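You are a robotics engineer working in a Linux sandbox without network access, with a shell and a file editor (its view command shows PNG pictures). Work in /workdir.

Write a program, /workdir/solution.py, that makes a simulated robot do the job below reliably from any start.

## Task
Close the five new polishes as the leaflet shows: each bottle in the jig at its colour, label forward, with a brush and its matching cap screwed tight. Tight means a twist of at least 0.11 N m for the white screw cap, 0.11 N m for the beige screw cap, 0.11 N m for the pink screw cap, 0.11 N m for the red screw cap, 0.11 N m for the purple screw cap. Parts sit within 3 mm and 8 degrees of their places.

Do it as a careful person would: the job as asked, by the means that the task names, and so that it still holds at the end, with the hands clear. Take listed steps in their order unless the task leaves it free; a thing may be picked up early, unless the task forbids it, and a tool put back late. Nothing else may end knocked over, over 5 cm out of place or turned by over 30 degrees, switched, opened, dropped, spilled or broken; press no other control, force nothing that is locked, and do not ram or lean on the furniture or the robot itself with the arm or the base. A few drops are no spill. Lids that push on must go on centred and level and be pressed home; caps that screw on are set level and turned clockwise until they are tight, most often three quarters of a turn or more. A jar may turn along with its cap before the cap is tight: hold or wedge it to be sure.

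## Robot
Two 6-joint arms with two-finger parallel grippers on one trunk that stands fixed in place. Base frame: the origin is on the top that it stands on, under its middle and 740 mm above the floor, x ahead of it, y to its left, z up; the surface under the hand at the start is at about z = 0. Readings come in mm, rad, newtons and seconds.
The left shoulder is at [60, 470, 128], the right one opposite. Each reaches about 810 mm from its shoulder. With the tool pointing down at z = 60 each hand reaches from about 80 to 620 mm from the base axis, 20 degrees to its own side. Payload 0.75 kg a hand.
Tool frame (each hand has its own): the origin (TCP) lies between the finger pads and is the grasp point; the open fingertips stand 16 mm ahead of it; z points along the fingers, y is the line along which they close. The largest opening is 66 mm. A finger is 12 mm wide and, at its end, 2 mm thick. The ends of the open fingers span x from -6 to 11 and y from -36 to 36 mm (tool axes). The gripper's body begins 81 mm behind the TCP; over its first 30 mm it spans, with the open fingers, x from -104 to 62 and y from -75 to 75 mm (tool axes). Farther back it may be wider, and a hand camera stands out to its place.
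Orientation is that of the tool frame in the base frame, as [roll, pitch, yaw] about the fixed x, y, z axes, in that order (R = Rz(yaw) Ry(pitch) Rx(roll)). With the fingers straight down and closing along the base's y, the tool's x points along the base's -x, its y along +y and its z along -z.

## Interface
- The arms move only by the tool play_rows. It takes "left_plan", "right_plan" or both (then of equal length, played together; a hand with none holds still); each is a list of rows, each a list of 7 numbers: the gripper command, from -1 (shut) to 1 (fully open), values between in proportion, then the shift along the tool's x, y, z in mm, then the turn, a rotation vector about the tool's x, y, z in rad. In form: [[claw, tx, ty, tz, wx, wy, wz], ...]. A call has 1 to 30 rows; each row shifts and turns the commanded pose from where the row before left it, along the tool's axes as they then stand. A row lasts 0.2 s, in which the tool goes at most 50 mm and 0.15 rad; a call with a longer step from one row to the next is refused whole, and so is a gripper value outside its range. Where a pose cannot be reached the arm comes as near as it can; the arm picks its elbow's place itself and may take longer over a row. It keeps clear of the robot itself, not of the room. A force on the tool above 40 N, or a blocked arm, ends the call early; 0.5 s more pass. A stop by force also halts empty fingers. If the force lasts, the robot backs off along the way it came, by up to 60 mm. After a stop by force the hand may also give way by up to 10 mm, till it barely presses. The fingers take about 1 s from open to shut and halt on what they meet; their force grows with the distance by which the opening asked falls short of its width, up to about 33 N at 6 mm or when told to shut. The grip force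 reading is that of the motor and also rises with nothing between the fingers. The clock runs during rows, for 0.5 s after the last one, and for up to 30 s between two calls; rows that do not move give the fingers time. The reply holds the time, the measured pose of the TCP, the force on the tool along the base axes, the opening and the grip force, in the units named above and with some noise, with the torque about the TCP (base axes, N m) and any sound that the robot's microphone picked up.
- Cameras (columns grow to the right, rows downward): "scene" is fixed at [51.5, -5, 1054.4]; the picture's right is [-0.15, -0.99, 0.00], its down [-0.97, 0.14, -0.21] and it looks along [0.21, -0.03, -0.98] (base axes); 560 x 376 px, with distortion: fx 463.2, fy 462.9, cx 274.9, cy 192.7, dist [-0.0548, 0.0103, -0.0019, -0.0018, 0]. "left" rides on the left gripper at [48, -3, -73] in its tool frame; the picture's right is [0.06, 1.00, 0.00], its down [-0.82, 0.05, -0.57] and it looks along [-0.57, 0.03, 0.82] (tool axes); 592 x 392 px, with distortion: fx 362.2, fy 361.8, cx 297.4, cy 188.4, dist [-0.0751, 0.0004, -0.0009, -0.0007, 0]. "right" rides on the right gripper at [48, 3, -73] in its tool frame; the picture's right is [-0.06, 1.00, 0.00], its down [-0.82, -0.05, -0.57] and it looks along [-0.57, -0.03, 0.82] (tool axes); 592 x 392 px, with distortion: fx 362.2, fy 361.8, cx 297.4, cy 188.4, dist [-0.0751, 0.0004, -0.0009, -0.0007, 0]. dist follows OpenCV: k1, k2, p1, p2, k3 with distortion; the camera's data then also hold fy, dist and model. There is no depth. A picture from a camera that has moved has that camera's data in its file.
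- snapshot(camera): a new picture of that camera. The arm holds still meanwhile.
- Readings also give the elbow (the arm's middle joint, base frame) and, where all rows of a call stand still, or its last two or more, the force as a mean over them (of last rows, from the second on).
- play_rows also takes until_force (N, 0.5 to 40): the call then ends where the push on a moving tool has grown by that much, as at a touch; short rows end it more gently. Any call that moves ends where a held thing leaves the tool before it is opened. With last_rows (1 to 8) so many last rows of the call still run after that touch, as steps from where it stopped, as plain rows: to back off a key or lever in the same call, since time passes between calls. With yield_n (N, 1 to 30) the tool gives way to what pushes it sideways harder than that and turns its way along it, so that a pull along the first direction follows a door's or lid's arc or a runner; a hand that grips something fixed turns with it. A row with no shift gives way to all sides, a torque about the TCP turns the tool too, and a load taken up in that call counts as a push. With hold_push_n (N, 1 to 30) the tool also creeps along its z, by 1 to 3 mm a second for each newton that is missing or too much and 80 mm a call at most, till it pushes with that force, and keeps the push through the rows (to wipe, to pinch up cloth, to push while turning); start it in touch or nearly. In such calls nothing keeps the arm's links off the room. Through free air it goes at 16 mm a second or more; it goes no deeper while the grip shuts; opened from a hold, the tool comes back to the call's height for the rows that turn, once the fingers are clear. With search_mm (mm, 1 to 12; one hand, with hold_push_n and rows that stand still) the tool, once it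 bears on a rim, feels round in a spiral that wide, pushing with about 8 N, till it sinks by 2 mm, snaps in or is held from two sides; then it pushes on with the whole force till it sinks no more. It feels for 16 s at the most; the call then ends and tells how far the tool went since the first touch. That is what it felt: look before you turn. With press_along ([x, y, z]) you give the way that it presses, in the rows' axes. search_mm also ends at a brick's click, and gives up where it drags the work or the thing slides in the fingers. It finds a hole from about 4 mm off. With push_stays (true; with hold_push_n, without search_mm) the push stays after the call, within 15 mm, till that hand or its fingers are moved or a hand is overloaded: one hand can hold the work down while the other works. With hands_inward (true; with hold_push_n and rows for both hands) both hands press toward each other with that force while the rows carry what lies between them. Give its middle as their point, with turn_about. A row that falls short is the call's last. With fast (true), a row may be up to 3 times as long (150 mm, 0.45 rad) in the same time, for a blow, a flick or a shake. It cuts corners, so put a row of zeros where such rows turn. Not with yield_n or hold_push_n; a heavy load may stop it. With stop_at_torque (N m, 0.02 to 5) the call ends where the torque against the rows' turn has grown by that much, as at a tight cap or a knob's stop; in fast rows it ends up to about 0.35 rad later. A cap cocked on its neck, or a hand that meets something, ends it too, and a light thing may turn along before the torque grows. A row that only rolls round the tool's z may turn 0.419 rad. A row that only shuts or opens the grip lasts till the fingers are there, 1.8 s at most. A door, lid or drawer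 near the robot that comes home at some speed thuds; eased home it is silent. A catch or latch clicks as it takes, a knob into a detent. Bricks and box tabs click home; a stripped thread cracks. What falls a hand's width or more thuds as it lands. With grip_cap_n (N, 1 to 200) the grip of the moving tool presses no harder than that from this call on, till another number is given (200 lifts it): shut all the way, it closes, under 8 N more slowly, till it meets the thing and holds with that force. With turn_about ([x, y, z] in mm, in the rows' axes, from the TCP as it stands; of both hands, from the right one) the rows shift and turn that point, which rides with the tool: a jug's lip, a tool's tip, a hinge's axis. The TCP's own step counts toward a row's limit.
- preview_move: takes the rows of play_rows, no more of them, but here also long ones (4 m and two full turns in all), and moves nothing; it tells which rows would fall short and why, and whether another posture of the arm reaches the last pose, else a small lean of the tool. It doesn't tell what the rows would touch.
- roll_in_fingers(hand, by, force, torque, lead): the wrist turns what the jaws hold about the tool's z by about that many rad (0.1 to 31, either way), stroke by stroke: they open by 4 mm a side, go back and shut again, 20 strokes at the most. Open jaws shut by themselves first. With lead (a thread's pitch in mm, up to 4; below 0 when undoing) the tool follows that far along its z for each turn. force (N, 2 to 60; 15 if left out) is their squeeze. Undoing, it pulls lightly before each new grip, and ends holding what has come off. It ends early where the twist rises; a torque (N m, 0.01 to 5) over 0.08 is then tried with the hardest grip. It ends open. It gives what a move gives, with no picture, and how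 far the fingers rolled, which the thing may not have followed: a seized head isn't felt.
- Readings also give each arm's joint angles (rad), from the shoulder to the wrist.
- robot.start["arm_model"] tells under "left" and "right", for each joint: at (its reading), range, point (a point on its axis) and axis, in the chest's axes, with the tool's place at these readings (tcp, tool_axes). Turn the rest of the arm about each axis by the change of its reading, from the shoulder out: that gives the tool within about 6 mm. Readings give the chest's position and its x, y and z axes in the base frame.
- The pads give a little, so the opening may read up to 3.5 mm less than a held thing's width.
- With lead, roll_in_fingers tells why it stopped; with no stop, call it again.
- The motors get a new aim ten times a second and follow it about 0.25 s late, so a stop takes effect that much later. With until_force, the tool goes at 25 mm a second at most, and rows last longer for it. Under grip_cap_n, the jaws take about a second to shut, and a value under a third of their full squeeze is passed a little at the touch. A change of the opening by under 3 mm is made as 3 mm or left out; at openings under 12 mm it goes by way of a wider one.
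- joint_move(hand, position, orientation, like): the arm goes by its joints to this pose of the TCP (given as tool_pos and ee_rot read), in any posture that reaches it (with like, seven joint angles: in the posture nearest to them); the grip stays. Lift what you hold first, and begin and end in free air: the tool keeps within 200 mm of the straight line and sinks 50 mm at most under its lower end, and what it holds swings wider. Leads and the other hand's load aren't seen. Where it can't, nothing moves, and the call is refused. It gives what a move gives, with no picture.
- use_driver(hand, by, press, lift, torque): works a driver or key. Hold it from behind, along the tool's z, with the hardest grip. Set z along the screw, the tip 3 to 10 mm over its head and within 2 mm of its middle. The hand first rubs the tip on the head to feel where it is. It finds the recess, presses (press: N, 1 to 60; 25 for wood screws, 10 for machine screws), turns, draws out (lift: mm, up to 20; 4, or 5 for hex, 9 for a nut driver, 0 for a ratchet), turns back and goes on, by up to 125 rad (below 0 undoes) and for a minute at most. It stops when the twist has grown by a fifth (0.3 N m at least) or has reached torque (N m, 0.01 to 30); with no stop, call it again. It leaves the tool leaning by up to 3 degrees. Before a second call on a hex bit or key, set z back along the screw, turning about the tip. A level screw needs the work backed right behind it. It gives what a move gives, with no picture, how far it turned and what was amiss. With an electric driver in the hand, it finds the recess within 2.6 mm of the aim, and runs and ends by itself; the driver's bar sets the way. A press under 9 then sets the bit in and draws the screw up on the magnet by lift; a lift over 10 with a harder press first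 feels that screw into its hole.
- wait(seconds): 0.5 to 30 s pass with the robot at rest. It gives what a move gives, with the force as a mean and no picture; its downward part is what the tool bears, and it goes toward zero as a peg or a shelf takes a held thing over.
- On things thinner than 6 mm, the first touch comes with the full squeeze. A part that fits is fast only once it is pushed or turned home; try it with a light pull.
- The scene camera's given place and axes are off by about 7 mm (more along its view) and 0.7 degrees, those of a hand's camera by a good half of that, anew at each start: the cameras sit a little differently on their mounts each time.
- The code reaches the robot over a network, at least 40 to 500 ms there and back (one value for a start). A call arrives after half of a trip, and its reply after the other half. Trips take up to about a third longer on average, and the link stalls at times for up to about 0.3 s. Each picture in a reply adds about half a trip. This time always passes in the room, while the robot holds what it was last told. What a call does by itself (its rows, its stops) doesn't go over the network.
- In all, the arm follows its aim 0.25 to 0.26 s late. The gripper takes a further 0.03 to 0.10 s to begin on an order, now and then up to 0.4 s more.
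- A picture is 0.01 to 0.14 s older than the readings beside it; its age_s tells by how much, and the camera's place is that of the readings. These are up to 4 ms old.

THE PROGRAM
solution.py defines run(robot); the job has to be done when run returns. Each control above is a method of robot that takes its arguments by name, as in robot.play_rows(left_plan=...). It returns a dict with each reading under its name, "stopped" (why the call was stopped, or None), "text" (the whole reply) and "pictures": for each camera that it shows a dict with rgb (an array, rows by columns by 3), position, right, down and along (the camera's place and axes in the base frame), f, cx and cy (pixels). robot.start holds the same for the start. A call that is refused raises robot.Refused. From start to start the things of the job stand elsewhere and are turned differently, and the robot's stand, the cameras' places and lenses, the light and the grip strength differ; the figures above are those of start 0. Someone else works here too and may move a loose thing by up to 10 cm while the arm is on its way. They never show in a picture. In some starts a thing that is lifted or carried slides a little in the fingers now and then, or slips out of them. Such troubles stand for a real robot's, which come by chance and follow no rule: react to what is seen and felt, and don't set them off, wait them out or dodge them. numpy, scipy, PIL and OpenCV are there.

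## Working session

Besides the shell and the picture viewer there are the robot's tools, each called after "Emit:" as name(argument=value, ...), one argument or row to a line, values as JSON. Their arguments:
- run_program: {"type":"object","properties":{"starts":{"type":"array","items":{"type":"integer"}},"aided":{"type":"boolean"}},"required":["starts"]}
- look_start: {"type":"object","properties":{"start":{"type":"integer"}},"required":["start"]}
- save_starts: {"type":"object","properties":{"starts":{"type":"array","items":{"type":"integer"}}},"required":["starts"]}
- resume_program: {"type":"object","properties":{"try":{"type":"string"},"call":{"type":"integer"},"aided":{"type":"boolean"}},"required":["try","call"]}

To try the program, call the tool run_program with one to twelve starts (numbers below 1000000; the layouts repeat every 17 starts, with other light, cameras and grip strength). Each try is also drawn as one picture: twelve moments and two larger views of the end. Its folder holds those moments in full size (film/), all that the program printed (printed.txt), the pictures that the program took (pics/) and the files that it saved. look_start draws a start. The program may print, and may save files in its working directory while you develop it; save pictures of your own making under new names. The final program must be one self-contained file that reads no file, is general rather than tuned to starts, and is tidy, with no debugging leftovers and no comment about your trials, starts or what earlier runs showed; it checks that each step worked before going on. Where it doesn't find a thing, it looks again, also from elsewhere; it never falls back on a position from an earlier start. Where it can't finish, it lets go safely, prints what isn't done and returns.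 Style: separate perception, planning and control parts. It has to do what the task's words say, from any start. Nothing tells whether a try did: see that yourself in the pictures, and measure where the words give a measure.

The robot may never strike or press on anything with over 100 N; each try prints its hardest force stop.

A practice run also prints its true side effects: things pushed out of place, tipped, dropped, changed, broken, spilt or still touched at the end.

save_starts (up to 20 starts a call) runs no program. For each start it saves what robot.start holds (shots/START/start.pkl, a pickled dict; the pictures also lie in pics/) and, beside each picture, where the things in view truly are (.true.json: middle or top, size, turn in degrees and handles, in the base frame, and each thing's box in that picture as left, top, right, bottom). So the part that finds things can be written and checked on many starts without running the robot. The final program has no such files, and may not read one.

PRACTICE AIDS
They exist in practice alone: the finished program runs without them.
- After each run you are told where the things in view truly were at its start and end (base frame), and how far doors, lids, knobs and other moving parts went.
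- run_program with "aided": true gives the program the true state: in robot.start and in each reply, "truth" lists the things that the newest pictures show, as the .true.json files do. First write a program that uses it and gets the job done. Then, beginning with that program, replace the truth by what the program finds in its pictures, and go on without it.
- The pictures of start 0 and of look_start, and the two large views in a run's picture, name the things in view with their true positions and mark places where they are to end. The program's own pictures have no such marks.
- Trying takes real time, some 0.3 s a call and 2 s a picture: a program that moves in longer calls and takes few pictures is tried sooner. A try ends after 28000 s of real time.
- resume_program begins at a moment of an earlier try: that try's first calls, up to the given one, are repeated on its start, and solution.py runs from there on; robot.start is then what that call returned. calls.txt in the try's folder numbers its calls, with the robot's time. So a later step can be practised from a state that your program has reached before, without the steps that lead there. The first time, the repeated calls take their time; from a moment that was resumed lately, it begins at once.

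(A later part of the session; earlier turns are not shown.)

```bash
sed -n 1560,1900p /tmp/final_view.py
```

```text
    def go_to_any(self, arm, tools):
        """Move a hand to the first of these poses that it gets to; False if there is none."""
        for tool in tools:
            with contextlib.suppress(Setback):
                self.go(arm, tool)
                return True
            with contextlib.suppress(Setback):
                arm.rise(30)
        return False

    def park(self, arm):
        if arm not in self.waiting:
            places = shift([250, 250, 300, 200], 0.93 * SHOULDER[arm.hand][Y], [220, 260, 240, 200]) @ attitude(0, 0)
            if not self.go_to_any(arm, places):
                raise Setback(f"the {arm.hand} arm does not get to its side")
            self.waiting.add(arm)

    def make_way(self, arm):
        for other in self.arms:
            if other is not arm:
                self.park(other)

    def usable(self, arm, tools):
        """Which of these poses an open hand may take to look from."""
        obstacles = self.scene.obstacles() + [OVER_ALL]
        return ((joint_room(arm.model.joints(tools)) > 0.12)
                & (clearance(arm.model, tools, hand_spheres(66), obstacles) > 12))

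    def look_from(self, arm, tools):
        """A picture from the first of these poses that the arm can get to, or None."""
        tools = tools[self.usable(arm, tools)][:3]
        if len(tools):
            self.make_way(arm)
            if self.go_to_any(arm, tools):
                arm.jaws(66)
                return arm.snap()
        return None

    def overview(self, point, arm=None, far=300):
        """A picture of the table around a point, or None."""
        for arm in [arm] if arm else self.nearest_first(point):
            outward = bearing(point - SHOULDER[arm.hand])
            view = self.look_from(arm, viewpoints(arm.model, point, outward + np.array([0, 0.6, -0.6, 1.5, -1.5]),
                                                  np.radians([-20, -10, 0, -30, 15]), [far, far - 50]))
            if view:
                return view
        return None


class Watch:
    """Keeps the scene true to the table by looking with the hand cameras."""

    SURVEY = ((330, 390), (330, 240), (330, 80), (220, 0), (110, 80), (110, 240), (220, 160), (200, 390))
    WIDER = ((420, 0), (420, 160), (450, 320), (400, 480), (20, 160), (20, 300), (240, 500))
    # Views of the jig: how far along it, the heading against the way from the shoulder, the lean (degrees), the range.
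    CALIBRATION = ((-70, -70, -15, 200), (70, -70, 15, 240), (0, -35, 35, 220), (0, 0, -25, 300), (-70, 0, 0, 190),
                   (70, 10, -10, 190), (0, 35, 25, 260), (70, 70, -15, 200), (-70, 70, 15, 220), (0, 130, 0, 220))

    def __init__(self, robot, scene):
        self.robot, self.scene = robot, scene
        self.sightings = []

    def sweep(self, places):
        """Pictures of these places, mirrored for the right arm."""
        views = [self.robot.overview(np.array([x, np.sign(SHOULDER[arm.hand][Y]) * y, 0.0]), arm)
                 for arm in self.robot.arms for x, y in places]
        return [view for view in views if view]

    def sight_jig(self, view):
        """Improve the calibration by a view, if the jig shows in it."""
        view.update()
        fit = find_jig(view, self.scene.jig)
        if fit:
            self.sightings.append((view, inverse(view.pose) @ fit.pose, fit.information))
            self.scene.jig, _ = calibrate(self.sightings, fit.pose if self.scene.jig is None else self.scene.jig)

    def calibrate(self):
        for arm in self.robot.arms:
            side = np.sign(SHOULDER[arm.hand][Y])
            for along, heading, lean, far in self.CALIBRATION:
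                target = apply(self.scene.jig, [along, 0, JIG_SIZE[Z]])[0]
                headings = bearing(target - SHOULDER[arm.hand]) + side * np.radians(heading) * np.array([1, 0.6])
                view = self.robot.look_from(arm, viewpoints(arm.model, target, headings,
                                                            np.radians([lean, lean / 2, 0, 15, 30]), [far, far + 40]))
                if view:
                    self.sight_jig(view)
                    yield view
        while True:
            self.scene.jig, misfits = calibrate(self.sightings, self.scene.jig)
            if misfits.max() < 5:
                break
            self.sightings.pop(np.argmax(misfits))
        if any(sum(view.model is arm.model for view, _, _ in self.sightings) < 5 for arm in self.robot.arms):
            raise Setback("the jig was not seen often enough to calibrate the arms")

    def map_scene(self):
        """Survey the table, calibrate both arms on the jig, and find all things."""
        scene, views = self.scene, []
        for places in (self.SURVEY, self.WIDER):
            views += self.sweep(places)
            for view in views:
                self.sight_jig(view)
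            if scene.jig is not None:
                break
        else:
            raise Setback("the jig was not found")
        for view in views:
            view.update()
        scene.leaflet = find_leaflet(views)
        views += list(self.calibrate())
        for view in views:
            view.update()
        scene.leaflet, scene.rack = find_leaflet(views), find_rack(views)
        if scene.leaflet is None or scene.rack is None:
            views += self.sweep(self.WIDER)
            scene.leaflet, scene.rack = find_leaflet(views), find_rack(views)
        if scene.leaflet is None or scene.rack is None:
            raise Setback("the leaflet or the brush rack was not found")
        for brush, hole in zip(scene.brushes, HOLES):
            brush.pose, brush.sunk = scene.rack @ shift(*hole), BRUSHES.sunk
        for pair in zip(scene.bottles, scene.caps):
            self.recognise(views, pair)
        self.sightings.clear()
        for part in scene.parts:
            if part.pose is None:
                self.search(part)
        scene.no_room = [column(*part.middle[:2], 60, BOARD_TOP) for part in scene.bottles if part.pose is not None]
        scene.mapped = True

    def guesses(self, views, part):
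        """Where these views may show a loose part: each guess is a part of its own, and comes with its likeness."""
        found, spots = [], colour_spots(views, part, self.scene.is_open_ground)
        for spot in spots[:8] if part.kind is BRUSHES else spots:
            guess = Part(part.kind, part.colour, views=best_views(views, spot, 4))
            if guess.views:
                guess.pose, like = fit_resting(guess.views, guess, spot, self.scene.levels(part.kind, spot))[0]
                if self.scene.has_room(guess, part):
                    found.append((guess, like))
        return found

    def adopt(self, part, guess):
        part.pose, part.sunk, part.pocket, part.last = guess.pose, guess.sunk, guess.pocket, None
        part.views, part.looks = guess.views, guess.looks
        self.orient(part)

    def recognise(self, views, parts):
        """Find parts of one colour where these views show them beyond doubt."""
        def worth(choice):
            middles = [guess.middle for guess, _ in choice if guess]
            apart = all(np.linalg.norm(a - b) > 18 for a, b in itertools.combinations(middles, 2))
            return apart * sum(like for _, like in choice)

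        options = [[(None, 0.0)] + [found for found in self.guesses(views, part) if found[1] > part.kind.likeness]
                   for part in parts]
        for part, (guess, _) in zip(parts, max(itertools.product(*options), key=worth)):
            if guess:
                self.adopt(part, guess)

    def confirm(self, part, guess):
        """Look at a guess from close by and from two sides; if it holds, it is what is known of the part."""
        while guess.looks < 2:
            view = self.close_view(guess)
            if view is None:
                return False
            guess.views, guess.looks = guess.views + [view], guess.looks + 1
        if guess.nested:
            guess.pose, like = refit(guess.views, guess, guess.pose, slide=2.0, rise=1.0)
        else:
            guess.pose, like = fit_loose(guess.views, guess, self.scene.levels(part.kind, guess.core))
        if like < part.kind.likeness - 0.04 or not self.scene.has_room(guess, part):
            return False
        self.adopt(part, guess)
        return True

    def search(self, part):
        """Look for a missing part around where it was last seen, then all over the table."""
        near, tried, doubtful = [], [], []
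        everywhere = [np.array([x, side * y, 0.0]) for x, y in self.SURVEY + self.WIDER for side in (1, -1)]
        if part.last is not None:
            near = [part.last * [1, 1, 0] + [x, y, 0] for x, y in ((0, 0), (-90, 0), (0, 90), (90, 0), (0, -90))]
            everywhere.sort(key=lambda point: np.linalg.norm(point - part.last))
        part.last = None

        def holds(guesses):
            for guess, _ in best_first(guesses):
                if all(np.linalg.norm(guess.middle - middle) > 8 for middle in tried):
                    tried.append(guess.middle)
                    if self.confirm(part, guess):
                        return True
            return False

        for points in (near, everywhere):
            for view in filter(None, (self.robot.overview(point, far=260) for point in points)):
                self.observe(view)
                guesses = self.guesses([view], part)
                for nest in self.scene.nests(part):
                    if view.shows(apply(nest.pose, nest.outline[:, POINT])).mean() > 0.8:
                        nest.views = [view]
                        guesses.append((nest, refit([view], nest, nest.pose, slide=2.0, rise=1.0)[1]))
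                if holds([found for found in guesses if found[1] > part.kind.plausible]):
                    return
                doubtful += [found for found in guesses if 0.2 < found[1] <= part.kind.plausible]
            if holds(best_first(doubtful)[:3]):
                return
            doubtful = best_first(doubtful)[3:]

    def find_missing(self):
        """Look for the parts that have gone missing since the last time."""
        for part in 2 * self.scene.parts:
            if part.pose is None and part.last is not None:
                self.search(part)

    def lose(self, part):
        part.last, part.pose, part.pocket, part.sunk = part.middle, None, None, -1.0
        part.views, part.looks, part.oriented, part.tight = [], 0, False, False

    def blinds(self, part):
        """What may hide a part from a camera."""
        return self.scene.furniture() + self.scene.bodies(part)

    def orient(self, part):
        """Tell from a part's views which way round it is."""
        part.oriented = part.kind is BRUSHES or part.pocket is not None
        if not part.oriented:
            evidence = face_evidence(part, part.views, self.blinds(part))
            part.pose = telling_faces(part)[np.argmax(evidence)][0]
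            part.oriented = np.diff(np.sort(evidence)[-2:])[0] > 1.35

    def follow_up(self, part, view):
        """Add a view to what is known of a loose part. False if the part is not where it was thought to be."""
        views = best_views(part.views, part.middle, 3) + [view]
        for afresh in (False,) if part.nested else (False, True) if part.looks >= 2 else (True,):
            if afresh:
                pose, _ = fit_loose(views, part, self.scene.levels(part.kind, part.core))
            else:
                pose, _ = refit(views, part, part.pose, tilt=0.2 if is_upright(part.pose) else 1.0)
            alone, like = refit([view], part, pose, slide=1.5)
            apart = np.linalg.norm(apply(alone, part.mid_height * UP) - apply(pose, part.mid_height * UP))
            if like > part.kind.plausible and apart < 2.5:
                part.pose, part.views = pose, part.views + [view]
                if afresh or not part.oriented:
                    self.orient(part)
                return True
        return False

    def follow_rack(self, view):
        """Keep up with the rack, which shifts a little as brushes are drawn from it."""
        scene = self.scene
        fit = fit_outline([view], RACK, scene.rack, on_table(3, 1.5), (7, 4, 2, 1.3))
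        moved = np.abs(apply(fit.pose, HOLES) - apply(scene.rack, HOLES)).max()
        if fit.quality > 0.5 and fit.shown > 0.3 and moved > 1.5:
            for brush in scene.brushes:
                if brush.nested and brush.pocket is None:
                    brush.pose, brush.views = fit.pose @ inverse(scene.rack) @ brush.pose, []
            scene.rack = fit.pose

    def observe(self, view, target=None):
        """Follow the target and the loose parts around it in a new view. False if one of them has been moved."""
        in_place = True
        for part in self.scene.parts:
            if part.pose is None or part.pocket is not None or part.kind is BRUSHES and part is not target:
                continue
            top = apply(part.pose, [0, 0, 0.6 * part.kind.height])
            plain = (view.shows(apply(part.pose, part.outline[:, POINT])).mean() > 0.9 and view.scale(part.middle) > 1.1
                     and unhidden(view.eye, top + circle(9, 0, 6), self.blinds(part)))
            if part is target or plain:
                if self.follow_up(part, view):
                    part.looks += int(part is target or view.scale(part.middle) > 1.5)
                elif part is target or cover(view, part, part.pose)[1] < 0.2:
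                    in_place = False
                    self.lose(part)
        return in_place

    def close_view(self, part, faces=()):
        """A picture of a part from where it shows these faces or tells most that is not yet known, or None."""
        blinds, middle = self.blinds(part), part.middle
        if not part.oriented and part.kind is not BRUSHES:
            evidence = face_evidence(part, part.views, blinds)
            faces = [face for (_, face), known in zip(telling_faces(part), evidence) if known > -1.4]
        earlier = [unit(view.eye - middle) for view in part.views[len(part.views) - part.looks:]]
        for arm in self.robot.nearest_first(middle):
            tools = viewpoints(arm.model, middle, np.arange(0, 6.28, np.pi / 8), np.radians([-25, -10, 5, 20, 30]),
                               [165, 190, 220])
            tools = tools[self.robot.usable(arm, tools)]
            eyes = (tools @ arm.model.lens)[:, :3, 3]
            worth = [sum(legibility(part, eye, face, blinds) for face in faces)
                     + min([1.0] + [np.linalg.norm(unit(eye - middle) - way) / 0.7 for way in earlier])
                     + 2.0 * unhidden(eye, middle + circle(7, 0, 4), blinds) - np.linalg.norm(eye - middle) / 150
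                     for eye in eyes]
            effort = np.abs(arm.model.joints(tools) - arm.q).max(1)
            view = self.robot.look_from(arm, tools[np.argsort(0.06 * effort - np.array(worth))])
            if view:
                return view
        return None

    def study(self, part):
        """Look at a loose part until its pose is sure and, if that can be seen, which way round it is."""
        for _ in range(6):
            if part.pose is None:
                self.search(part)
            self.find_missing()
            if part.pose is None:
                raise Setback(f"the {part} was not found")
            if part.pocket is not None or part.oriented and part.looks >= 2:
                return
            view = self.close_view(part)
            if view is None:
                break
            if part.kind is BRUSHES and part.nested:
                self.follow_rack(view)
            self.observe(view, part)
        if part.looks < 2:
            raise Setback(f"the {part} could not be made out")

    def verify(self, part, view):
        """Make sure that a part sits where it was put, by this view or, failing that, by others."""
        part.views, part.looks = [], 0
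        while view and part.looks < 3:
            pose, like = refit([view], part, part.pose, slide=1.5, rise=1.0)
            away = np.linalg.norm(apply(pose, part.mid_height * UP)[0] - part.middle)
            if like > part.kind.plausible and away < 3.5:
                return
            part.views, part.looks = part.views + [view], part.looks + 1
            view = self.close_view(part)
        self.lose(part)
        raise Setback(f"the {part} is not where it was put")

    def check_label(self, bottle):
        """Make sure that a bottle in the jig has its label forward; if it has not, it counts as loose again."""
        bottle.views, bottle.looks = [], 0
        while bottle.looks < 2 and (view := self.close_view(bottle, [bottle.pose @ LABEL])):
            bottle.views, bottle.looks = bottle.views + [view], bottle.looks + 1
            if face_evidence(bottle, bottle.views, self.blinds(bottle))[0] > 0.5:
                return
        if face_evidence(bottle, bottle.views, self.blinds(bottle))[0] < -1:
            bottle.pocket, bottle.oriented = None, False
            raise Setback(f"the label of the {bottle} does not face forward")


# ======================================================================================================================
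```

```bash
sed -n 1900,2230p /tmp/final_view.py
```

```text
# ======================================================================================================================
# Control: taking, setting and screwing
# ======================================================================================================================

def receiver(kind, pocket):
    """The outline, in the jig's frame, of what takes a part of this kind at a pocket."""
    def placed(outline, sunk, seat):
        return outline[outline[:, Z] > sunk] + np.r_[POCKETS[pocket, :2], seat, np.zeros(10)]

    if kind is BOTTLES:
        return JIG
    neck = placed(BOTTLE, 30, BOTTLES.seat)
    return neck if kind is BRUSHES else np.vstack([neck, placed(BRUSH, BRUSHES.entry, BRUSHES.seat)])


class Handling:
    """What the hands do with the parts."""

    PINCH = (PAD, 0, TIP - 5)       # the point of the tool that is steered when it is empty
    FIRM = 34.0                     # a part that catches higher over its place would pivot in the fingers if pressed
    SNUG, TIGHT = 0.1, 0.2          # N m: where a cap is turned on with care, and where it is left

    def __init__(self, robot, watch, scene):
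        self.robot, self.watch, self.scene = robot, watch, scene
        self.arm, self.style = robot.arms[0], None      # the working arm, and the way it takes things
        self.part, self.hold = None, None               # what it holds, and the pose of that in the tool frame
        self.doubtful = False                           # whether setting that has already failed

    def has_grip(self):
        return max(self.style.width - 3.8, 1.0) < self.arm.opening < self.style.width + 1.5

    def begin(self, arm, tool, style):
        """Bring an arm over a tool pose with its fingers ready, the other one being out of the way."""
        self.robot.make_way(arm)
        self.arm, self.style = arm, style
        arm.jaws(style.opening)
        self.robot.go(arm, raised(arm.model, tool, STANDOFF))

    def carry(self, move):
        """Take a part and set it at its goal; if that keeps failing, put it down on the table."""
        depth = self.grasp(move)
        for self.doubtful in (False, True, True):
            try:
                if not self.doubtful:
                    self.arm.rise(max(depth + 14, 30))
                    self.hold = self.check_hold(self.arm.snap())
                return self.set(move.goal, move.pocket)
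            except Setback as setback:
                print("setback:", setback)
                self.get_clear()
                if self.part is None:
                    raise Setback(f"the {move.part} did not get to its place") from None
        self.put_down()
        raise Setback(f"the {move.part} had to be put down")

    def grasp(self, move):
        """Close the fingers on a part, following it by sight on the way down; return how deep it sits in a hole."""
        part, kind, arm = move.part, move.part.kind, self.robot.arm_of(move.model)
        arm.model.mishaps.append(part.pose @ move.grip)
        self.begin(arm, part.pose @ move.grip, move.style)
        for height in (STANDOFF, 24):
            if height < STANDOFF:
                arm.descend(part.pose @ move.grip, self.PINCH, height, step=12)
            before = part.pose
            in_place = self.watch.observe(arm.snap(), part)
            if not in_place or np.any(np.abs(gap(part.pose, before)) > [12, 12, 12, 0.4, 0.4, 0.4]):
                raise Setback(f"something was moved near the {part}")
        goal = part.pose @ move.grip
        with contextlib.suppress(Setback):      # what counts is how near the hand has got
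            arm.centre(goal, self.PINCH, 1.5)
            if arm.descend(goal, self.PINCH, -1.0 if move.style.by == "stem" else 0.0) < 3:
                arm.centre(goal, self.PINCH, 1.2)
        if np.any(np.abs(arm.offset(goal, self.PINCH) + 0.75 * UP) > [3.5, 3.5, 4.25]):
            part.looks = 0
            raise Setback(f"the hand does not get down to the {part}")
        arm.jaws(0)
        if not self.has_grip():
            part.looks = 0
            raise Setback(f"the fingers missed the {part}")
        arm.model.mishaps.pop()
        at_pinch, depth = shift(z=kind.pinches[0][0]), max(part.sunk, 0)
        planned, found = (hold @ move.twin @ at_pinch for hold in (inverse(move.grip), inverse(arm.pose) @ part.pose))
        self.part, self.hold = part, nudge(planned, gap(found, planned) * [1, 0, 1, 0, 1, 0]) @ inverse(at_pinch)
        self.watch.lose(part)
        return depth

    def check_grip(self):
        if not self.has_grip():
            raise Setback(f"the {self.part} slipped out of the fingers")

    def check_hold(self, view):
        """Make sure that the part is still in the fingers, and see how it sits there."""
        self.check_grip()
        hold, slid = fit_held(view, self.part, self.hold, 0.09 if self.doubtful else 0.16)
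        if slid:
            self.hold = hold
        view.hide(silhouette(view, self.part, view.tool @ hold))
        return hold

    def aim(self, view, goal, pocket):
        """The goal as the picture shows it."""
        if pocket is None:
            return goal
        fit = fit_outline([view], receiver(self.part.kind, pocket), self.scene.jig,
                          trust([1.0, 1.0, 0.4, 0.02, 0.02, 0.02]), (5, 3, 2, 1.3))
        return goal if fit.quality < 0.35 else shift(*gap(fit.pose, self.scene.jig)[:2]) @ goal

    def rate_goals(self, goal):
        """The twins of a goal, and the ease of setting the held part at each."""
        goals = twins(self.part.kind, goal)
        tools = shift(z=[2, 4.5])[:, None] @ goals @ inverse(self.hold)
        down, nearly = ease(self.arm.model, tools, self.style.opening, self.scene.obstacles())
        return goals, np.maximum(down, nearly - 1.5)

    def set(self, goal, pocket):
        """Set the held part at the goal: in its place at a pocket or, with none, on the table."""
        arm, part, kind = self.arm, self.part, self.part.kind
        entry = 0.0 if pocket is None else kind.entry
        goals, worth = self.rate_goals(goal)
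        if not np.isfinite(worth.max()):
            raise Setback(f"the {part} cannot be set the way it is held")
        goal = goals[np.argmax(worth)]
        tool = goal @ inverse(self.hold)
        arm.model.mishaps.append(tool)
        self.robot.go(arm, raised(arm.model, tool, max(STANDOFF, entry + SAG)), held_spheres(kind, self.hold))
        tool, foot = self.line_up(goal, pocket, entry)
        self.insert(tool, foot, entry)
        arm.model.mishaps.pop()
        arm.jaws(self.style.opening)
        part.pose, part.pocket, part.last, part.turned, self.part = goal, pocket, None, 0.0, None
        part.oriented, part.sunk = (kind is BRUSHES, -1.0) if pocket is None else (True, kind.sunk)
        arm.rise(STANDOFF)
        if pocket is not None:
            self.watch.verify(part, arm.snap())
            if kind is BOTTLES:
                self.watch.check_label(part)

    def line_up(self, goal, pocket, entry):
        """By sight, bring the held part just over its goal; return the tool's pose there and the part's foot in it."""
        arm = self.arm
        arm.descend(goal @ inverse(self.hold), self.hold[:3, 3], entry + 16, step=12)
        for look, height in enumerate(entry + np.array([12, 4, 4, 4, 4])):
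            view = arm.snap()
            hold = self.check_hold(view)
            tool, foot = self.aim(view, goal, pocket) @ inverse(hold), hold[:3, 3]
            offset = arm.offset(tool, foot)
            if np.hypot(*offset[:2]) < 0.8 and offset[Z] < entry + 6:
                break
            arm.descend(tool, foot, height, step=5 if look else 9)
            arm.centre(tool, foot, 0.7 if look else 1.5)
            if look >= 2 and np.hypot(*offset[:2]) < 3:
                break
        return tool, foot

    def insert(self, tool, foot, entry):
        """Lower the held part till it is borne at its goal, feeling for the way in where it catches."""
        arm, give = self.arm, 11 if self.part.kind is BRUSHES else 5
        left = arm.descend(tool, foot, step=5, give=give)
        for _ in range(2):
            if entry and 3.5 < left < self.FIRM:
                self.check_grip()
                arm.feel()
                left = arm.descend(tool, foot, step=5, give=give)
        arm.relax()
        self.check_grip()
        if left > (3.5 if entry else 10):
            raise Setback(f"the {self.part} does not go in")

    def put_down(self):
        """Get rid of the held part gently: on open ground if it can be, else straight below."""
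        rests = list(table_rests(self.scene, self.part, 2))
        worth = np.array([self.rate_goals(rest)[1].max() for rest in rests])
        for i in np.argsort(-worth)[:min(3, np.isfinite(worth).sum())]:
            if self.part is not None:
                try:
                    return self.set(rests[i], None)
                except Setback:
                    self.get_clear()
        if self.part is not None:
            with contextlib.suppress(Setback):
                self.arm.descend(shift(z=-self.arm.pose[Z, 3]) @ self.arm.pose, self.PINCH, give=5)
            self.part.last, self.part = self.arm.pose[:3, 3], None
            self.get_clear()

    def get_clear(self):
        """After a setback, see whether the working hand still holds something, and lift it over all things."""
        arm = self.arm
        for _ in range(2):
            with contextlib.suppress(Setback):
                arm.play([], rest=2)
                if self.part is not None and not self.has_grip():
                    self.part.last, self.part = arm.pose[:3, 3], None
                if self.part is None and arm.width < 1:
                    arm.jaws(arm.opening + LEEWAY + 2)
                if arm.pose[Z, 3] < 125:
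                    arm.rise(125 - arm.pose[Z, 3])
                return

    def screw(self, cap):
        """Turn a cap that has been set on its bottle, stroke by stroke, until it is tight."""
        def worth(option):
            arm, start, span = option
            return span + 0.3 * (span > 0 and arm is self.arm and arm.model.joints(start)[2] > 0.7)

        seat, style = self.scene.seat(CAPS, cap.pocket), Style(CAPS, leeway=LEEWAY + 2)
        arm, start, span = max(((arm, *screwing_sweep(arm.model, seat, style.opening, self.scene.obstacles(cap)))
                                for arm in self.robot.nearest_first(cap.middle)), key=worth)
        if span < 0.5:
            raise Setback(f"no hand can turn the {cap}")
        self.begin(arm, start, style)
        self.watch.verify(cap, arm.snap())
        if cap.looks:
            self.begin(arm, start, style)
        snug, axis = False, (0, 0, self.PINCH[Z])
        arm.descend(start, axis, 16, step=10)
        arm.centre(start, axis, 1.0)
        for stroke in range(int(3.2 * 2 * np.pi / span) + 2):
            arm.descend(start, axis, 1.5 + cap.pose[Z, 3] - seat[Z, 3])
            arm.centre(start, axis, 1.2 if stroke else 0.8)
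            arm.jaws(0)
            if not self.has_grip():
                raise Setback(f"the fingers missed the {cap}")
            begin = arm.q[5]
            snug = snug or arm.roll(span, 0.12, THREAD_PITCH, stop_at_torque=self.SNUG) is not None
            if snug:
                cap.tight = self.tighten(begin + span + 0.1)
                snug = arm.q[5] > begin + span
            if cap.tight and cap.turned + arm.q[5] - begin < 2 * np.pi:
                cap.tight = False
                arm.roll(begin - arm.q[5], 0.12, THREAD_PITCH)
                raise Setback(f"the {cap} binds before it is down")
            cap.turned += arm.q[5] - begin
            cap.pose = self.scene.seat(CAPS, cap.pocket, cap.turned)
            arm.jaws(style.opening)
            if cap.tight:
                break
            arm.roll(begin - arm.q[5], 0.4, rest=1)
        if not cap.tight:
            raise Setback(f"the {cap} does not get tight")
        cap.pose = shift(z=-THREAD_LENGTH) @ seat
        arm.rise(STANDOFF)
        self.watch.verify(cap, arm.snap())

    def tighten(self, limit):
        """Turn on in small steps, up to this angle of the wrist; True once the twist is well over what is asked."""
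        arm, twists, best = self.arm, [0.0] * 3, 0.0
        while arm.q[5] < limit and len(twists) < 21 and best < self.TIGHT:
            arm.roll(0.05, 0.05, THREAD_PITCH, rest=1)
            twists.append(arm.twist)
            best = max(best, np.mean(twists[-3:]))
        return best >= self.TIGHT * (1.0 if len(twists) < 21 else 0.8)


# ======================================================================================================================
# The job
# ======================================================================================================================

class Job:
    """The leaflet's steps in their order: all bottles, all brushes, then the caps."""

    def __init__(self, robot):
        self.scene = Scene()
        self.robot = Robot(robot, self.scene)
        self.watch = Watch(self.robot, self.scene)
        self.handling = Handling(self.robot, self.watch, self.scene)

    def plan(self, parts, pocket):
        move = plan([arm.model for arm in self.robot.arms], self.scene, parts, pocket)
        if move is None:
            parts[0].looks = 0
            raise Setback(f"no hand can bring the {parts[0]} to its place")
        return move

    def advance(self, kind, pocket):
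        """Make one move toward having a part of this kind in place at a pocket."""
        self.watch.find_missing()
        if self.scene.lacking(pocket) is not kind:
            return
        parts = [part for part in self.scene.parts
                 if part.kind is kind and (part.pocket is None if kind is BRUSHES else part.colour == pocket)]
        known = [part for part in parts if part.pose is not None]
        part = self.plan(known, pocket).part if len(known) > 1 else (known or parts)[0]
        if part.pocket is not None:
            self.handling.screw(part)
            return
        self.watch.study(part)
        if part.pocket is None:
            move = self.plan([part], pocket)
            self.handling.carry(move)

    def persist(self, step, done):
        """Repeat a step until it has its effect, or has gone wrong or led nowhere too often."""
        patience = 12
        while patience > 0 and not done():
            try:
                step()
                patience -= 2
            except Setback as setback:
                print("setback:", setback)
                self.handling.get_clear()
                patience -= 3

    def work(self):
        scene = self.scene
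        self.persist(self.watch.map_scene, lambda: scene.mapped)
        for kind, hand in ((BOTTLES, "left"), (BRUSHES, "right"), (CAPS, "right")) if scene.mapped else ():
            far_first = np.argsort(-np.linalg.norm(apply(scene.jig, POCKETS) - SHOULDER[hand], axis=1)).tolist()
            for pocket in 2 * far_first:
                self.persist(lambda: self.advance(kind, pocket), lambda: scene.lacking(pocket) is not kind)

    def finish(self):
        """Let go, take the hands away, and tell what has been done and what has not."""
        if self.handling.part is not None:
            self.handling.put_down()
        for arm in self.robot.arms:
            self.persist(lambda: self.robot.park(arm), lambda: arm in self.robot.waiting)
        undone = {BOTTLES: "its bottle is not in the jig", BRUSHES: "it has no brush", CAPS: "its cap is not tight"}
        for pocket, colour in enumerate(COLOURS):
            kind = self.scene.lacking(pocket)
            print(f"{colour} polish:", f"not done, {undone[kind]}" if kind else "closed")


def run(robot):
    job = Job(robot)
    try:
        job.work()
    finally:
        job.finish()
```

```bash
cd /workdir/dev && cat > t110.py <<'E'
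import pickle,sys,glob,numpy as np
from scipy.spatial.transform import Rotation as R
def load(d):
    f=open(d+'/log.pkl','rb'); L=[]
    while True:
        try: n,k,r=pickle.load(f)
        except EOFError: return L
        r.pop('pictures',None); L.append((n,k,r))
allr=[]
for d in sorted(glob.glob('/workdir/runs/'+sys.argv[1]+'_*')):
    L=load(d); caps=[]; free=[]; tight=[]
    for n,k,r in L:
        if n!='play_rows': continue
        h='left' if 'left_plan' in k else 'right'; rows=np.array(k[h+'_plan'])
        tw=-np.dot(r[h+'_moment'],R.from_euler('xyz',r[h+'_ee_rot']).as_matrix()[:,2])
        pure=np.abs(rows[:,[1,2,4,5]]).max()==0 and rows[0,6]>0 and rows[0,0]==-1
        if pure and 'stop_at_torque' in k:
            if not r['stopped']: free.append(tw)
        elif pure and abs(rows[0,6]-0.05)<1e-6: tight.append(tw)
        elif tight and rows[0,0]>-1:
            if np.mean(tight[-3:])>0.15: caps.append((np.median(free) if free else np.nan,np.mean(tight[-3:]),len(tight))); free=[]
            tight=[]
    allr+=caps
    print(d[-8:],' '.join(f'{a:.3f}->{b:.3f}({c})' for a,b,c in caps))
a=np.array(allr); print(len(a),'free',np.nanmin(a[:,0]),np.nanmax(a[:,0]),'end',a[:,1].min(),a[:,1].max(),'least rise',np.nanmin(a[:,1]-a[:,0]))
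E
python t110.py 030; grep -n "SETBACK\|MOVE" ../runs/030_start214/out.txt | cut -c1-150; cat ../runs/030_start214/calls.txt | awk 'NR%60==1' | cut -c1-100
```

```text
start204 0.019->0.221(6) 0.038->0.223(5) 0.019->0.227(10) 0.058->0.201(9) 0.009->0.217(5)
start205 0.047->0.210(9) 0.026->0.210(4) 0.036->0.215(14) 0.012->0.200(9) 0.023->0.223(11)
start206 0.005->0.213(6) 0.044->0.220(5) 0.026->0.216(5) 0.027->0.208(9) 0.040->0.218(6)
start207 0.019->0.225(4) -0.005->0.219(6) 0.017->0.233(6) 0.028->0.217(8) 0.034->0.202(4)
start208 0.023->0.205(9) 0.003->0.205(5) 0.029->0.213(7) 0.025->0.235(9) 0.033->0.242(12)
start209 0.050->0.203(4) 0.041->0.216(8) 0.041->0.226(5) 0.025->0.203(6) 0.016->0.207(4)
start210 0.032->0.216(4) 0.029->0.212(4) 0.024->0.204(5) 0.030->0.208(6) 0.043->0.222(8)
start211 0.016->0.209(4) -0.002->0.207(4) -0.003->0.217(5) 0.026->0.207(5) -0.004->0.232(13)
start212 0.041->0.219(4) 0.041->0.215(10) 0.012->0.204(4) 0.021->0.209(6) 0.035->0.201(10)
start213 0.015->0.210(5) 0.027->0.205(5) 0.030->0.217(5) 0.039->0.206(5) 0.029->0.230(5)
start214 0.046->0.237(9) 0.009->0.210(10) 0.026->0.223(10) 0.028->0.219(11) 0.025->0.218(10)
start215 0.033->0.270(5) 0.019->0.215(5) 0.015->0.204(4) 0.034->0.227(4) 0.021->0.210(6)
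60 free -0.005001454569423745 0.058102040910368774 end 0.20035660892917684 0.2695759147603301 least rise 0.14321702796836822
60:[81] MOVE purple bottle 4 left  -0.0 0.0 0.0 True 3.0 [219.43 255.45  33.72]
103:[133] MOVE red bottle 3 left  -0.0 0.0 0.0 True 3.0 [268.69 360.4   33.74]
140:[178] MOVE pink bottle 2 left  -0.0 0.0 0.0 True 3.0 [217.21 379.6   34.18]
170:[214] MOVE beige bottle 1 left  -0.0 0.0 0.0 True 3.0 [291.67 256.72  33.94]
198:[254] MOVE white bottle 0 left  -0.0 0.0 0.0 True 3.0 [242.79 302.02  34.33]
237:[299] MOVE brush 0 right  -30.0 30.0 30.0 True 2.2 [ 312.72 -300.92   58.48]
279:[349] MOVE brush 1 right  -15.0 15.0 15.0 True 2.4 [ 311.22 -264.45   58.26]
316:[400] MOVE brush 2 right  -0.0 0.0 0.0 True 2.8 [ 309.21 -228.47   58.21]
355:[450] MOVE brush 3 right  -0.0 0.0 0.0 True 2.7 [ 307.4  -154.1    57.77]
390:[494] MOVE brush 4 right  -0.0 0.0 0.0 True 2.7 [ 308.05 -192.13   57.82]
417:[534] MOVE white cap 0 right  -45.0 45.0 44.0 True 2.5 [ 214.99 -327.97   18.61]
421:[538] SETBACK something was moved near the white cap
429:[550] MOVE white cap 0 right  45.0 45.0 42.0 True 2.5 [ 213.06 -330.26   19.41]
474:[625] MOVE beige cap 1 right  -20.0 20.0 20.0 True 2.8 [ 244.76 -153.69   24.42]
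522:[705] MOVE pink cap 2 right  65.0 65.0 25.0 True 1.9 [ 160.08 -247.77   11.13]
570:[785] MOVE red cap 3 right  55.0 55.0 35.0 True 2.4 [139.28 -78.82  11.35]
611:[860] MOVE purple cap 4 right  85.0 95.0 13.0 False 1.9 [ 267.6  -216.27   19.43]
639:[902] MOVE purple cap 4 left  -45.0 45.0 45.0 True 2.5 [128.73  96.15  11.41]
1 4.0 s play_rows
61 132.9 s play_rows
121 284.2 s play_rows
181 414.2 s snapshot
241 509.9 s snapshot
301 623.7 s play_rows
361 741.0 s play_rows
421 850.2 s snapshot
481 952.5 s play_rows
541 1060.1 s play_rows
601 1192.7 s play_rows
661 1326.6 s play_rows
721 1463.5 s snapshot
781 1593.6 s play_rows
841 1719.7 s play_rows
901 1836.2 s play_rows
961 1971.8 s play_rows
```

```bash
cd /workdir/dev && grep -n "say(" src/i_hands.py src/j_job.py | cut -c1-220; cat lib.py; cat t57.py; cat exp5.py; grep -l Traceback ../runs/02[2-9]_*/out.txt ../runs/030_*/out.txt
```

```text
src/i_hands.py:52:                say('SETBACK in carry',setback)
src/i_hands.py:80:        say('  gripped',part,arm.opening,gap(arm.pose,goal)*[1,1,1,57,57,57])
src/i_hands.py:100:        say('  HOLD',self.part,gap(hold@at,self.hold@at)*[1,1,1,57,57,57],'SLID' if slid else '',self.hold[:3].ravel().round(4).tolist())
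src/i_hands.py:112:        say('  AIM',gap(fit.pose,self.scene.jig)[:3],round(fit.quality,2),round(fit.shown,2))
src/i_hands.py:154:            say('  over',height,offset)
src/i_hands.py:171:                say('  FELT',arm.offset(tool,foot),arm.reply['text'][-150:].replace('\n',' '))
src/i_hands.py:234:            say('  stroke',arm.hand,round(arm.q[5]-begin,2),arm.pose[:3,3]-start[:3,3],round(arm.twist,2),arm.reply[arm.hand+'_force'],arm.opening,snug)
src/i_hands.py:248:        say('  SCREWED',cap,cap.tight,round(cap.turned/6.283,2))
src/i_hands.py:262:        say('   creep',np.array(twists[3:]))
src/j_job.py:38:            say('MOVE',part,pocket,move.model.hand,move.style.by.upper()*(move.style.by!='sides')+'NARROW'*(move.style.leeway<5),np.degrees(np.arcsin(np.clip(move.grip[Z,X],-1,1))).round(),np.degrees(np.a
src/j_job.py:50:                say('SETBACK',setback)
src/j_job.py:72:            say('RESULT',colour,kind and kind.name)
import glob,pickle,os,sys,time
_src=''.join(open(f).read() for f in sorted(glob.glob('/workdir/dev/src/[a-z]_*.py')) if 'shapes0' not in f)
exec(compile(_src,'sol','exec'))
open('/tmp/sol','w').write(_src)
from mont import mont
np.set_printoptions(precision=2,suppress=True,linewidth=200)
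RUNS=['012_start0','012_start15']+[f'013_start{s}' for s in (1,2,4,5,7,9,11,12,13,14,16)]
def rpose(r,h): return make_pose(Rotation.from_euler('xyz',r[h+'_ee_rot']).as_matrix(),r[h+'_tool_pos'])
def say(*a): print(*a)
def dec(p): return p if p['rgb'].ndim==3 else {**p,'rgb':cv2.imdecode(p['rgb'],1)}
def logof(run):
    f=open(f'/workdir/runs/{run}/log.pkl','rb'); L=[]
    try:
        while True: L.append(pickle.load(f))
    except (EOFError,pickle.UnpicklingError): pass
    return L[0] if isinstance(L[0],list) else L
def outof(run): return open(f'/workdir/runs/{run}/out.txt').read()
def calof(run):
    import ast,re
    return {h:np.array(e) for h,e in ast.literal_eval(re.findall(r'CAL (.*)',outof(run))[-1]).items()}
class Run:
    def __init__(s,run):
        s.name=run; s.L=logof(run); st=s.L[0][2]; s.out=outof(run)
        s.M={h:ArmModel(h,inverse(rpose(st,h))@camera_pose(st['pictures'][h])) for h in HANDS}
        for h,e in calof(run).items(): s.M[h].set_errors(e)
        s.snaps=[i for i,(n,k,r) in enumerate(s.L) if n=='snapshot']
        for i in s.snaps[:36:3]: s.view(i)
        import re
        m=re.search(r'MAP jig \[(.*?)\] (\S+)',s.out); s.jig=shift(*map(float,m.group(1).split()))@turn(Z,np.radians(float(m.group(2))))
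    def view(s,i):
        h=s.L[i][1]['camera']; last=next(r for n,k,r in s.L[i::-1] if 'left_opening' in r)
        v=View(dec(s.L[i][2]['pictures'][h]),s.M[h],last[h+'_opening']); v.call=i; v.truth=s.L[i][2].get('truth'); return v
def load(run,cal=True):
    L=logof(run); s=L[0][2]
    M={h:ArmModel(h,inverse(rpose(s,h))@camera_pose(s['pictures'][h])) for h in HANDS}; V=[]; truth={}
    if cal and os.path.exists(f'/workdir/dev/cal/{run}.pkl'):
        for h,e in pickle.load(open(f'/workdir/dev/cal/{run}.pkl','rb')).items(): M[h].set_errors(e)
    for i,(n,k,r) in enumerate(L):
        if 'left_tool_pos' in r: last=r
        for t in r.get('truth',[]): truth[t['name']+(str(t['centre']) if 'brush' in t['name'] else '')]=t
        if n=='snapshot':
            for h,p in r['pictures'].items():
                if h!='scene': v=View(dec(p),M[h],last[h+'_opening']); v.tag=r.get('tag'); v.truth=r.get('truth'); v.call=i; V.append(v)
    return M,V,truth
def tpose(t,z=None): return shift(t['centre'][0],t['centre'][1],t['foot_top_z'][0] if z is None else z)@turn(Z,np.radians(t['yaw']))
def crop(v,p,half,size=260,outline=None,pose=None,gamma=1,col=(0,255,0)):
    c=v.project(np.array(p,float)); s=size/(2*half*v.scale(np.array(p,float)))
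    A=np.array([[s,0,size/2-s*c[0]],[0,s,size/2-s*c[1]]]); im=cv2.warpAffine(v.picture['rgb'][...,::-1],A,(size,size),flags=cv2.INTER_CUBIC)
    if gamma!=1: im=(255*(im/255.)**gamma).astype(np.uint8)
    if outline is not None:
        S=outline[facing(outline,apply(inverse(pose),v.pose[:3,3])[0])]
        for u in v.project(apply(pose,S[:,POINT]))*s+A[:,2]: cv2.circle(im,tuple(np.round(u).astype(int)),0 if size<400 else 1,col,-1)
    return im
from lib import *
import re
def scene_of(R):
    sc=Scene(); sc.jig=R.jig; sc.mapped=True
    V=[R.view(i) for i in R.snaps[:36]]
    sc.leaflet,sc.rack=find_leaflet(V),find_rack(V)
    return sc
if __name__=='__main__':
    R=Run('021_start10'); sc=scene_of(R); M=R.M['right']
    i=max(j for j in range(505) if R.L[j][0]=='play_rows'); q=backward('right',rpose(R.L[i][2],'right')); print(q,M.tool(q))
    body=hand_spheres(22)
    for h in (0,20,40,60,90,120,160,210):
        t=shift(z=h)@M.tool(q); print(h,M.joints(t),clearance(M,t[None],body,sc.obstacles()),[round(float((distance(apply(t,body[:,:3]),o)-body[:,3]).min())) for o in sc.obstacles()])


import os as _os
_START=int(_os.getcwd().split('start')[-1])
if _START>=100000:
    _rng=np.random.default_rng(_START); _DROPS={}
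    _set0=Handling.set; _line0=Handling.line_up
    def _drop(H,why):
        arm=H.arm; say('DROP',why,H.part,arm.pose[:3,3]); _DROPS[H.part]=1
        arm.jaws(0); raise Setback('test drop')
    def _set(H,goal,pocket):
        if H.part not in _DROPS and len(_DROPS)<5 and _rng.random()<0.3:
            arm=H.arm; kind=H.part.kind; goals,worth=H.rate_goals(goal); g=goals[np.argmax(worth)]
            body=np.vstack([hand_spheres(arm.opening),held_spheres(kind,H.hold)])
            path=route(arm.model,arm.pose,shift(z=max(STANDOFF,kind.entry+14))@g@inverse(H.hold),body,H.scene.obstacles())
            if path is not None:
                n=int(_rng.integers(1,len(path)+1))
                if n>2: arm.follow(path[:n-2],rest=0)
                arm.width=kind.width+6; arm.follow(path[max(n-2,0):n],rest=4); _drop(H,f'{n}/{len(path)}')
        return _set0(H,goal,pocket)
    def _line(H,goal,pocket,entry):
        r=_line0(H,goal,pocket,entry)
        if H.part not in _DROPS and len(_DROPS)<5 and _rng.random()<0.08:
            H.arm.jaws(H.part.kind.width+6); _drop(H,'over')
        return r
    Handling.set=_set; Handling.line_up=_line
../runs/022_start100005/out.txt
../runs/022_start100006/out.txt
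../runs/022_start100007/out.txt
../runs/022_start100008/out.txt
../runs/022_start100009/out.txt
../runs/022_start18/out.txt
../runs/022_start19/out.txt
../runs/022_start21/out.txt
../runs/022_start22/out.txt
../runs/022_start26/out.txt
../runs/022_start27/out.txt
```

```bash
cd /workdir/runs && sed -n 237,279p 030_start214/out.txt | cut -c1-200; df -h /workdir | tail -1
```

```text
[299] MOVE brush 0 right  -30.0 30.0 30.0 True 2.2 [ 312.72 -300.92   58.48]
[303]   follow brush 2 False 0.0 [ 0.01  0.1  -0.11] [-0.04  0.11  0.08  0.    0.   -0.  ] 0.86
[303]   follow white cap 0 True 90.0 [ 0.03  0.06 -0.13] [ 0.12  0.13  0.09 -0.02 -0.01  0.47] 0.95
[303]   evidence white cap [ 0.   -1.16] False
[305]    descend 24 0.9/35.4(+1.0,2N) 0.7/23.9(-0.1,2N) [ 0.1  0.1 -0. ]
[306]   follow brush 3 False 0.0 [-0.13  0.08 -0.03] [ 0.04  0.5   0.44  0.01 -0.01  0.  ] 0.96
[306]   follow white cap 1 True 90.0 [ 0.01  0.04 -0.05] [-0.18 -0.05 -0.2  -0.   -0.   -0.51] 0.96
[306]   evidence white cap [ 0.   -1.17] False
[311]    descend 0.0 0.4/19.2(+1.3,3N) 1.0/14.0(-0.4,3N) 0.4/8.9(-0.5,3N) 0.3/4.3(-0.1,2N) 0.4/-2.5(-2.5,2N) [ 0.1  0.  -0. ]
[312]   gripped brush 10.1 [ 0.19 -0.27 -2.58 -0.1  -0.02  0.  ]
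[312]   LOST brush [ 312.6  -300.75   58.33]
[314]      alt 0.84 0.89 [ 0.75  0.28 -0.13]
[314]   HOLD brush [ 0.57 -0.52  0.56  0.05 -0.08 -0.03]  [-0.8652, -0.0, -0.5013, 26.1814, 0.0, 1.0, 0.0, -0.0, 0.5013, -0.0, -0.8652, 52.6817]
[315]    descend 56.5 [1.  0.3 0.3]
[316]      alt 0.96 0.96 [-0.04  0.26 -0.04]
[316]   HOLD brush [-0.04 -0.01  0.26 -0.02 -0.04  0.01]  [-0.8659, 0.0005, -0.5001, 26.698, 0.0, 1.0, 0.0011, -0.5711, 0.5001, 0.0009, -0.8659, 53.2752]
[316]   AIM [0. 0. 0.] 0.0 0.0
[316]   over 52.5 [ 2.69 -1.64 56.76]
[317]    descend 52.5 2.0/50.2(-2.3,-1N) [1.4 0.1 0.2]
[319]    centre 2.0/0.0 3.1/1.2 1.9/0.7
[320]      alt 0.98 1.02 [-0.92  2.11  2.24]
[320]   HOLD brush [-0.01 -0.03  0.22 -0.03 -0.06  0.02]  [-0.8659, 0.0005, -0.5001, 26.698, 0.0, 1.0, 0.0011, -0.5711, 0.5001, 0.0009, -0.8659, 53.2752]
[320]   AIM [0. 0. 0.] 0.0 0.0
[320]   over 44.5 [-1.41  1.26 50.95]
[324]    descend 44.5 1.5/48.8(+1.1,1N) 0.1/47.4(+2.9,0N) 0.1/47.9(+6.3,-2N) 0.6/44.0(+5.8,1N) [-0.2  0.1 -0.2]
[325]      alt 1.02 1.02 [ 0.01  0.21 -0.03]
[325]   HOLD brush [ 0.01 -0.02  0.21 -0.04 -0.03  0.02]  [-0.8659, 0.0005, -0.5001, 26.698, 0.0, 1.0, 0.0011, -0.5711, 0.5001, 0.0009, -0.8659, 53.2752]
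[325]   AIM [0. 0. 0.] 0.0 0.0
[325]   over 44.5 [-0.07  0.61 44.04]
[336]    descend 0.0 0.8/44.0(+4.9,2N) 0.6/33.1(-1.1,2N) 0.2/29.2(+0.8,2N) 0.3/25.2(+0.9,2N) 0.4/19.5(-1.4,1N) 0.3/15.7(+1.0,1N) 1.0/10.5(-1.2,1N) 1.6/10.4(+3.4,2N) 2.5/10.5(+7.0,1N) 2.2/6.5(+6.5,1N) 
[340]   SEAT brush [-0.35  0.01  0.03] 0.48
[343]   SEAT brush [-0.96 -0.28  0.08] 0.89
[347]   rack [-0.81 -1.37  0.09  0.02  0.02 -0.27] 0.73 0.73
[347]   follow brush 0 False 0.0 [-1.29 -1.12  0.35] [-0.23 -0.2   0.39  0.   -0.    0.  ] 0.92
[349]   rack [-0.64 -0.62  0.07  0.02  0.02 -0.37] 0.65 0.84
[349]   follow brush 1 False 0.0 [ 0.34  0.3  -0.41] [ 0.17 -0.24  0.31  0.    0.    0.  ] 0.95
[349]   follow white cap 2 False 90.0 [-0.15 -0.11  0.17] [-0.13 -0.54  0.99  0.01  0.01  3.01] 0.91
[349]   evidence white cap [ 0.   -1.13] False
[349]   follow beige cap 0 True 0.0 [-0.03 -0.1  -0.2 ] [-0.4   0.14 -0.32  0.02  0.    0.  ] 1.05
[349]   evidence beige cap [ 0. -2.] True
[349]   follow purple cap 0 True 90.0 [-0.36  0.57  0.42] [-0.86  0.76 -0.71  0.01  0.   -1.13] 1.0
[349]   evidence purple cap [-2.  3.] True
[349] MOVE brush 1 right  -15.0 15.0 15.0 True 2.4 [ 311.22 -264.45   58.26]
/dev/vda        252G  3.7G   78G   5% /
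```

```bash
cd /workdir && ls shots | tr '\n' ' '; python - <<'E'
import json,glob,os
for s in sorted(map(int,os.listdir('/workdir/shots')))[:17]:
    T={}
    for f in glob.glob(f'/workdir/shots/{s}/**/*.true.json',recursive=True):
        d=json.load(open(f)); d=d if isinstance(d,list) else d.get('things',d)
        for t in d: T[t['name']]=t
    print(s,[(n[:9],[round(x) for x in t['centre'][:2]],round(t['yaw'])) for n,t in T.items() if any(w in n for w in ('jig','board','leaflet'))])
E
cat dev/t101.py | head -40
```

```text
0 1 10 11 12 13 14 15 16 2 3 4 5 6 7 8 9 0 [('capping j', [300, 0], -90)]
1 [('capping j', [300, 0], -90)]
2 [('capping j', [250, 50], -90)]
3 [('capping j', [250, 50], -90)]
4 [('capping j', [217, 18], 9)]
5 [('capping j', [300, 100], -90)]
6 [('capping j', [300, 100], -90)]
7 [('capping j', [250, 100], -90)]
8 [('capping j', [250, 50], -90)]
9 [('capping j', [324, -8], 116)]
10 [('capping j', [250, 50], -90)]
11 [('capping j', [300, -50], -90)]
12 [('capping j', [277, 39], 19)]
13 [('capping j', [275, 51], 83)]
14 [('capping j', [200, 0], -90)]
15 [('capping j', [235, 56], -150), ('polish ba', [502, -2], -84)]
16 [('capping j', [224, 70], -70)]
from t57 import *
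import lib
lib.say=lambda *a:None
for run,i,p in (('100039',431,[274,22,28]),('100023',741,[199,15,28]),('100025',520,[246,-141,4]),('100029',615,[257,-157,4]),('100029',646,[349,-134,4])):
    R=Run('028_start'+run); sc=scene_of(R); V=[R.view(j) for j in [j for j in R.snaps if j<=i][-3:]]
    for k in range(5): b=sc.bottles[k]; b.pose=sc.seat(BOTTLES,k); b.pocket=k
    part=sc.brushes[0]; W=Watch(None,sc)
    gs=[g for g in best_first(W.guesses(V,part)) if np.linalg.norm(g[0].middle-p)<12]
    if not gs: g=Part(BRUSHES,BLACK,views=V); g.pose,l=best_first([fit_resting(V,g,np.array(p,float)+d,[round(p[2]/12)*12.]) [0] for d in circle(18,0,12)])[0]; gs=[(g,l)]; print(l,g.middle)
    W.adopt(part,gs[0][0])
    for c in sc.caps:
        g=best_first(W.guesses(V,c))
        if g and g[0][1]>.7: W.adopt(c,g[0][0])
    t=time.time(); m=plan(list(R.M.values()),sc,[part],2)
    if m is None: print(run,None); continue
    T=part.pose@m.grip
    print(run,round(time.time()-t,1),m.model.hand,m.style.by,m.style.leeway,round(m.worth,2),apply(T,[PAD,0,TIP]),T[:3,Z],apply(m.grip,[PAD,0,TIP]),m.goal[:3,3])
```

```bash
cd /workdir/runs && for d in 030_* 027_start30 027_start33 029_start100025 029_start100029 029_start100030 029_start100039 029_start100041; do echo $d $(grep -h "MAP" $d/out.txt | head -3 | cut -c1-160); done; grep -n "say(" /workdir/dev/src/h_watch.py | cut -c1-200
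```

```text
030_start204 [76] MAP jig [300.59 4.38] -89.45951546824824 leaflet [482.74 26.54] rack [ 356.07 -263.04]
030_start205 [76] MAP jig [292.32 -0.4 ] -89.84758285513851 leaflet [449.03 -23.83] rack [ 345.96 -267.98]
030_start206 [76] MAP jig [244.32 47.33] -90.6154756206285 leaflet [408.35 72.33] rack [ 294.39 -221.26]
030_start207 [76] MAP jig [250.93 51.34] -89.56391158547532 leaflet [391.56 111.66] rack [ 305.99 -215.88]
030_start208 [76] MAP jig [218.55 15.84] 9.056838517226474 leaflet [420.46 57.23] rack [ 303.47 -220.12]
030_start209 [74] MAP jig [299.52 99.84] -89.9815522670228 leaflet [466.34 99.49] rack [ 352.5 -167.83]
030_start210 [74] MAP jig [300.47 98.71] -90.1291305219991 leaflet [457.08 113.5 ] rack [ 352.76 -169.15]
030_start211 [72] MAP jig [249.03 101.15] -90.08222523727987 leaflet [421.27 91.65] rack [ 301.79 -166.89]
030_start212 [76] MAP jig [253.46 50.83] -90.02701590658921 leaflet [408.47 79.41] rack [ 306.21 -217.08]
030_start213 [76] MAP jig [326.76 -7.65] 115.56198244264384 leaflet [449.55 -2.01] rack [ 355.53 -267.01]
030_start214 [76] MAP jig [252.85 49.12] -89.91006005312988 leaflet [412.01 -14.1 ] rack [ 310.97 -226.63]
030_start215 [76] MAP jig [294.56 -51.08] -89.8850425108208 leaflet [461.43 -56.7 ] rack [ 349.01 -313.38]
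027_start30 [76] MAP jig [269.88 53.36] 83.51117822663495 leaflet [425.86 118.92] rack [ 298.95 -215.67]
027_start33 [76] MAP jig [221.05 70.22] -69.57116699304467 leaflet [378.46 79.72] rack [ 300.57 -217.31]
029_start100025 [76] MAP jig [201.69 -2.75] -90.54421131045626 leaflet [336.62 -4.53] rack [ 211.78 -270.03]
029_start100029 [76] MAP jig [292.4 -0.76] -89.84591397589917 leaflet [449.23 -24.25] rack [ 346.15 -268.48]
029_start100030 [76] MAP jig [243.95 46.99] -90.6672844785606 leaflet [408.19 71.94] rack [ 293.99 -221.44]
029_start100039 [76] MAP jig [294.63 -51. ] -89.83797713806517 leaflet [461.34 -56.56] rack [ 349.38 -313.36]
029_start100041 [76] MAP jig [269.55 53.18] 83.50262250657514 leaflet [425.46 118.79] rack [ 298.55 -215.82]
29:            say('   no route',arm.hand,arm.pose[:3,3],goal[:3,3])
109:            say('  jig',view.model.hand,round(fit.quality,2),_[-1].round(1))
126:            say('  outlier',misfits.max())
128:        say('CAL',{a.hand:a.model.errors.tolist() for a in self.robot.arms})
165:        say('MAP jig',scene.jig[:2,3],np.degrees(bearing(scene.jig[:3,X])),'leaflet',scene.leaflet[:2,3],'rack',scene.rack[:2,3])
195:                say('  found',part,part.middle,round(_,2))
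208:        say('  CONFIRM',part,guess.middle,np.degrees(np.arccos(0.9999*guess.pose[Z,Z])).round(),guess.nested,round(like,2))
239:                say('  search',part,view.eye,[(g.middle.round(),round(l,2)) for g,l in guesses if l>0.3])
254:        say('  LOST',part,part.middle)
269:            say('  evidence',part,evidence,part.oriented)
281:            say('  follow',part,part.looks,afresh,np.degrees(np.arccos(0.99999*pose[Z,Z])).round(),gap(pose@at,part.pose@at)[:3],gap(alone@at,pose@at)*[1,1,1,57,57,57],round(like,2))
294:        say('  rack',gap(fit.pose,scene.rack)*[1,1,1,57,57,57],round(fit.quality,2),round(fit.shown,2))
366:            say('  SEAT',part,apply(pose, part.mid_height * UP)[0] - part.middle,round(like,2))
379:            say('  LABEL',bottle,face_evidence(bottle, bottle.views, self.blinds(bottle)),round(label_evidence(view,bottle.pose@LABEL),1),round(sharpness(view.eye,bottle.pose@LABEL),2))
```

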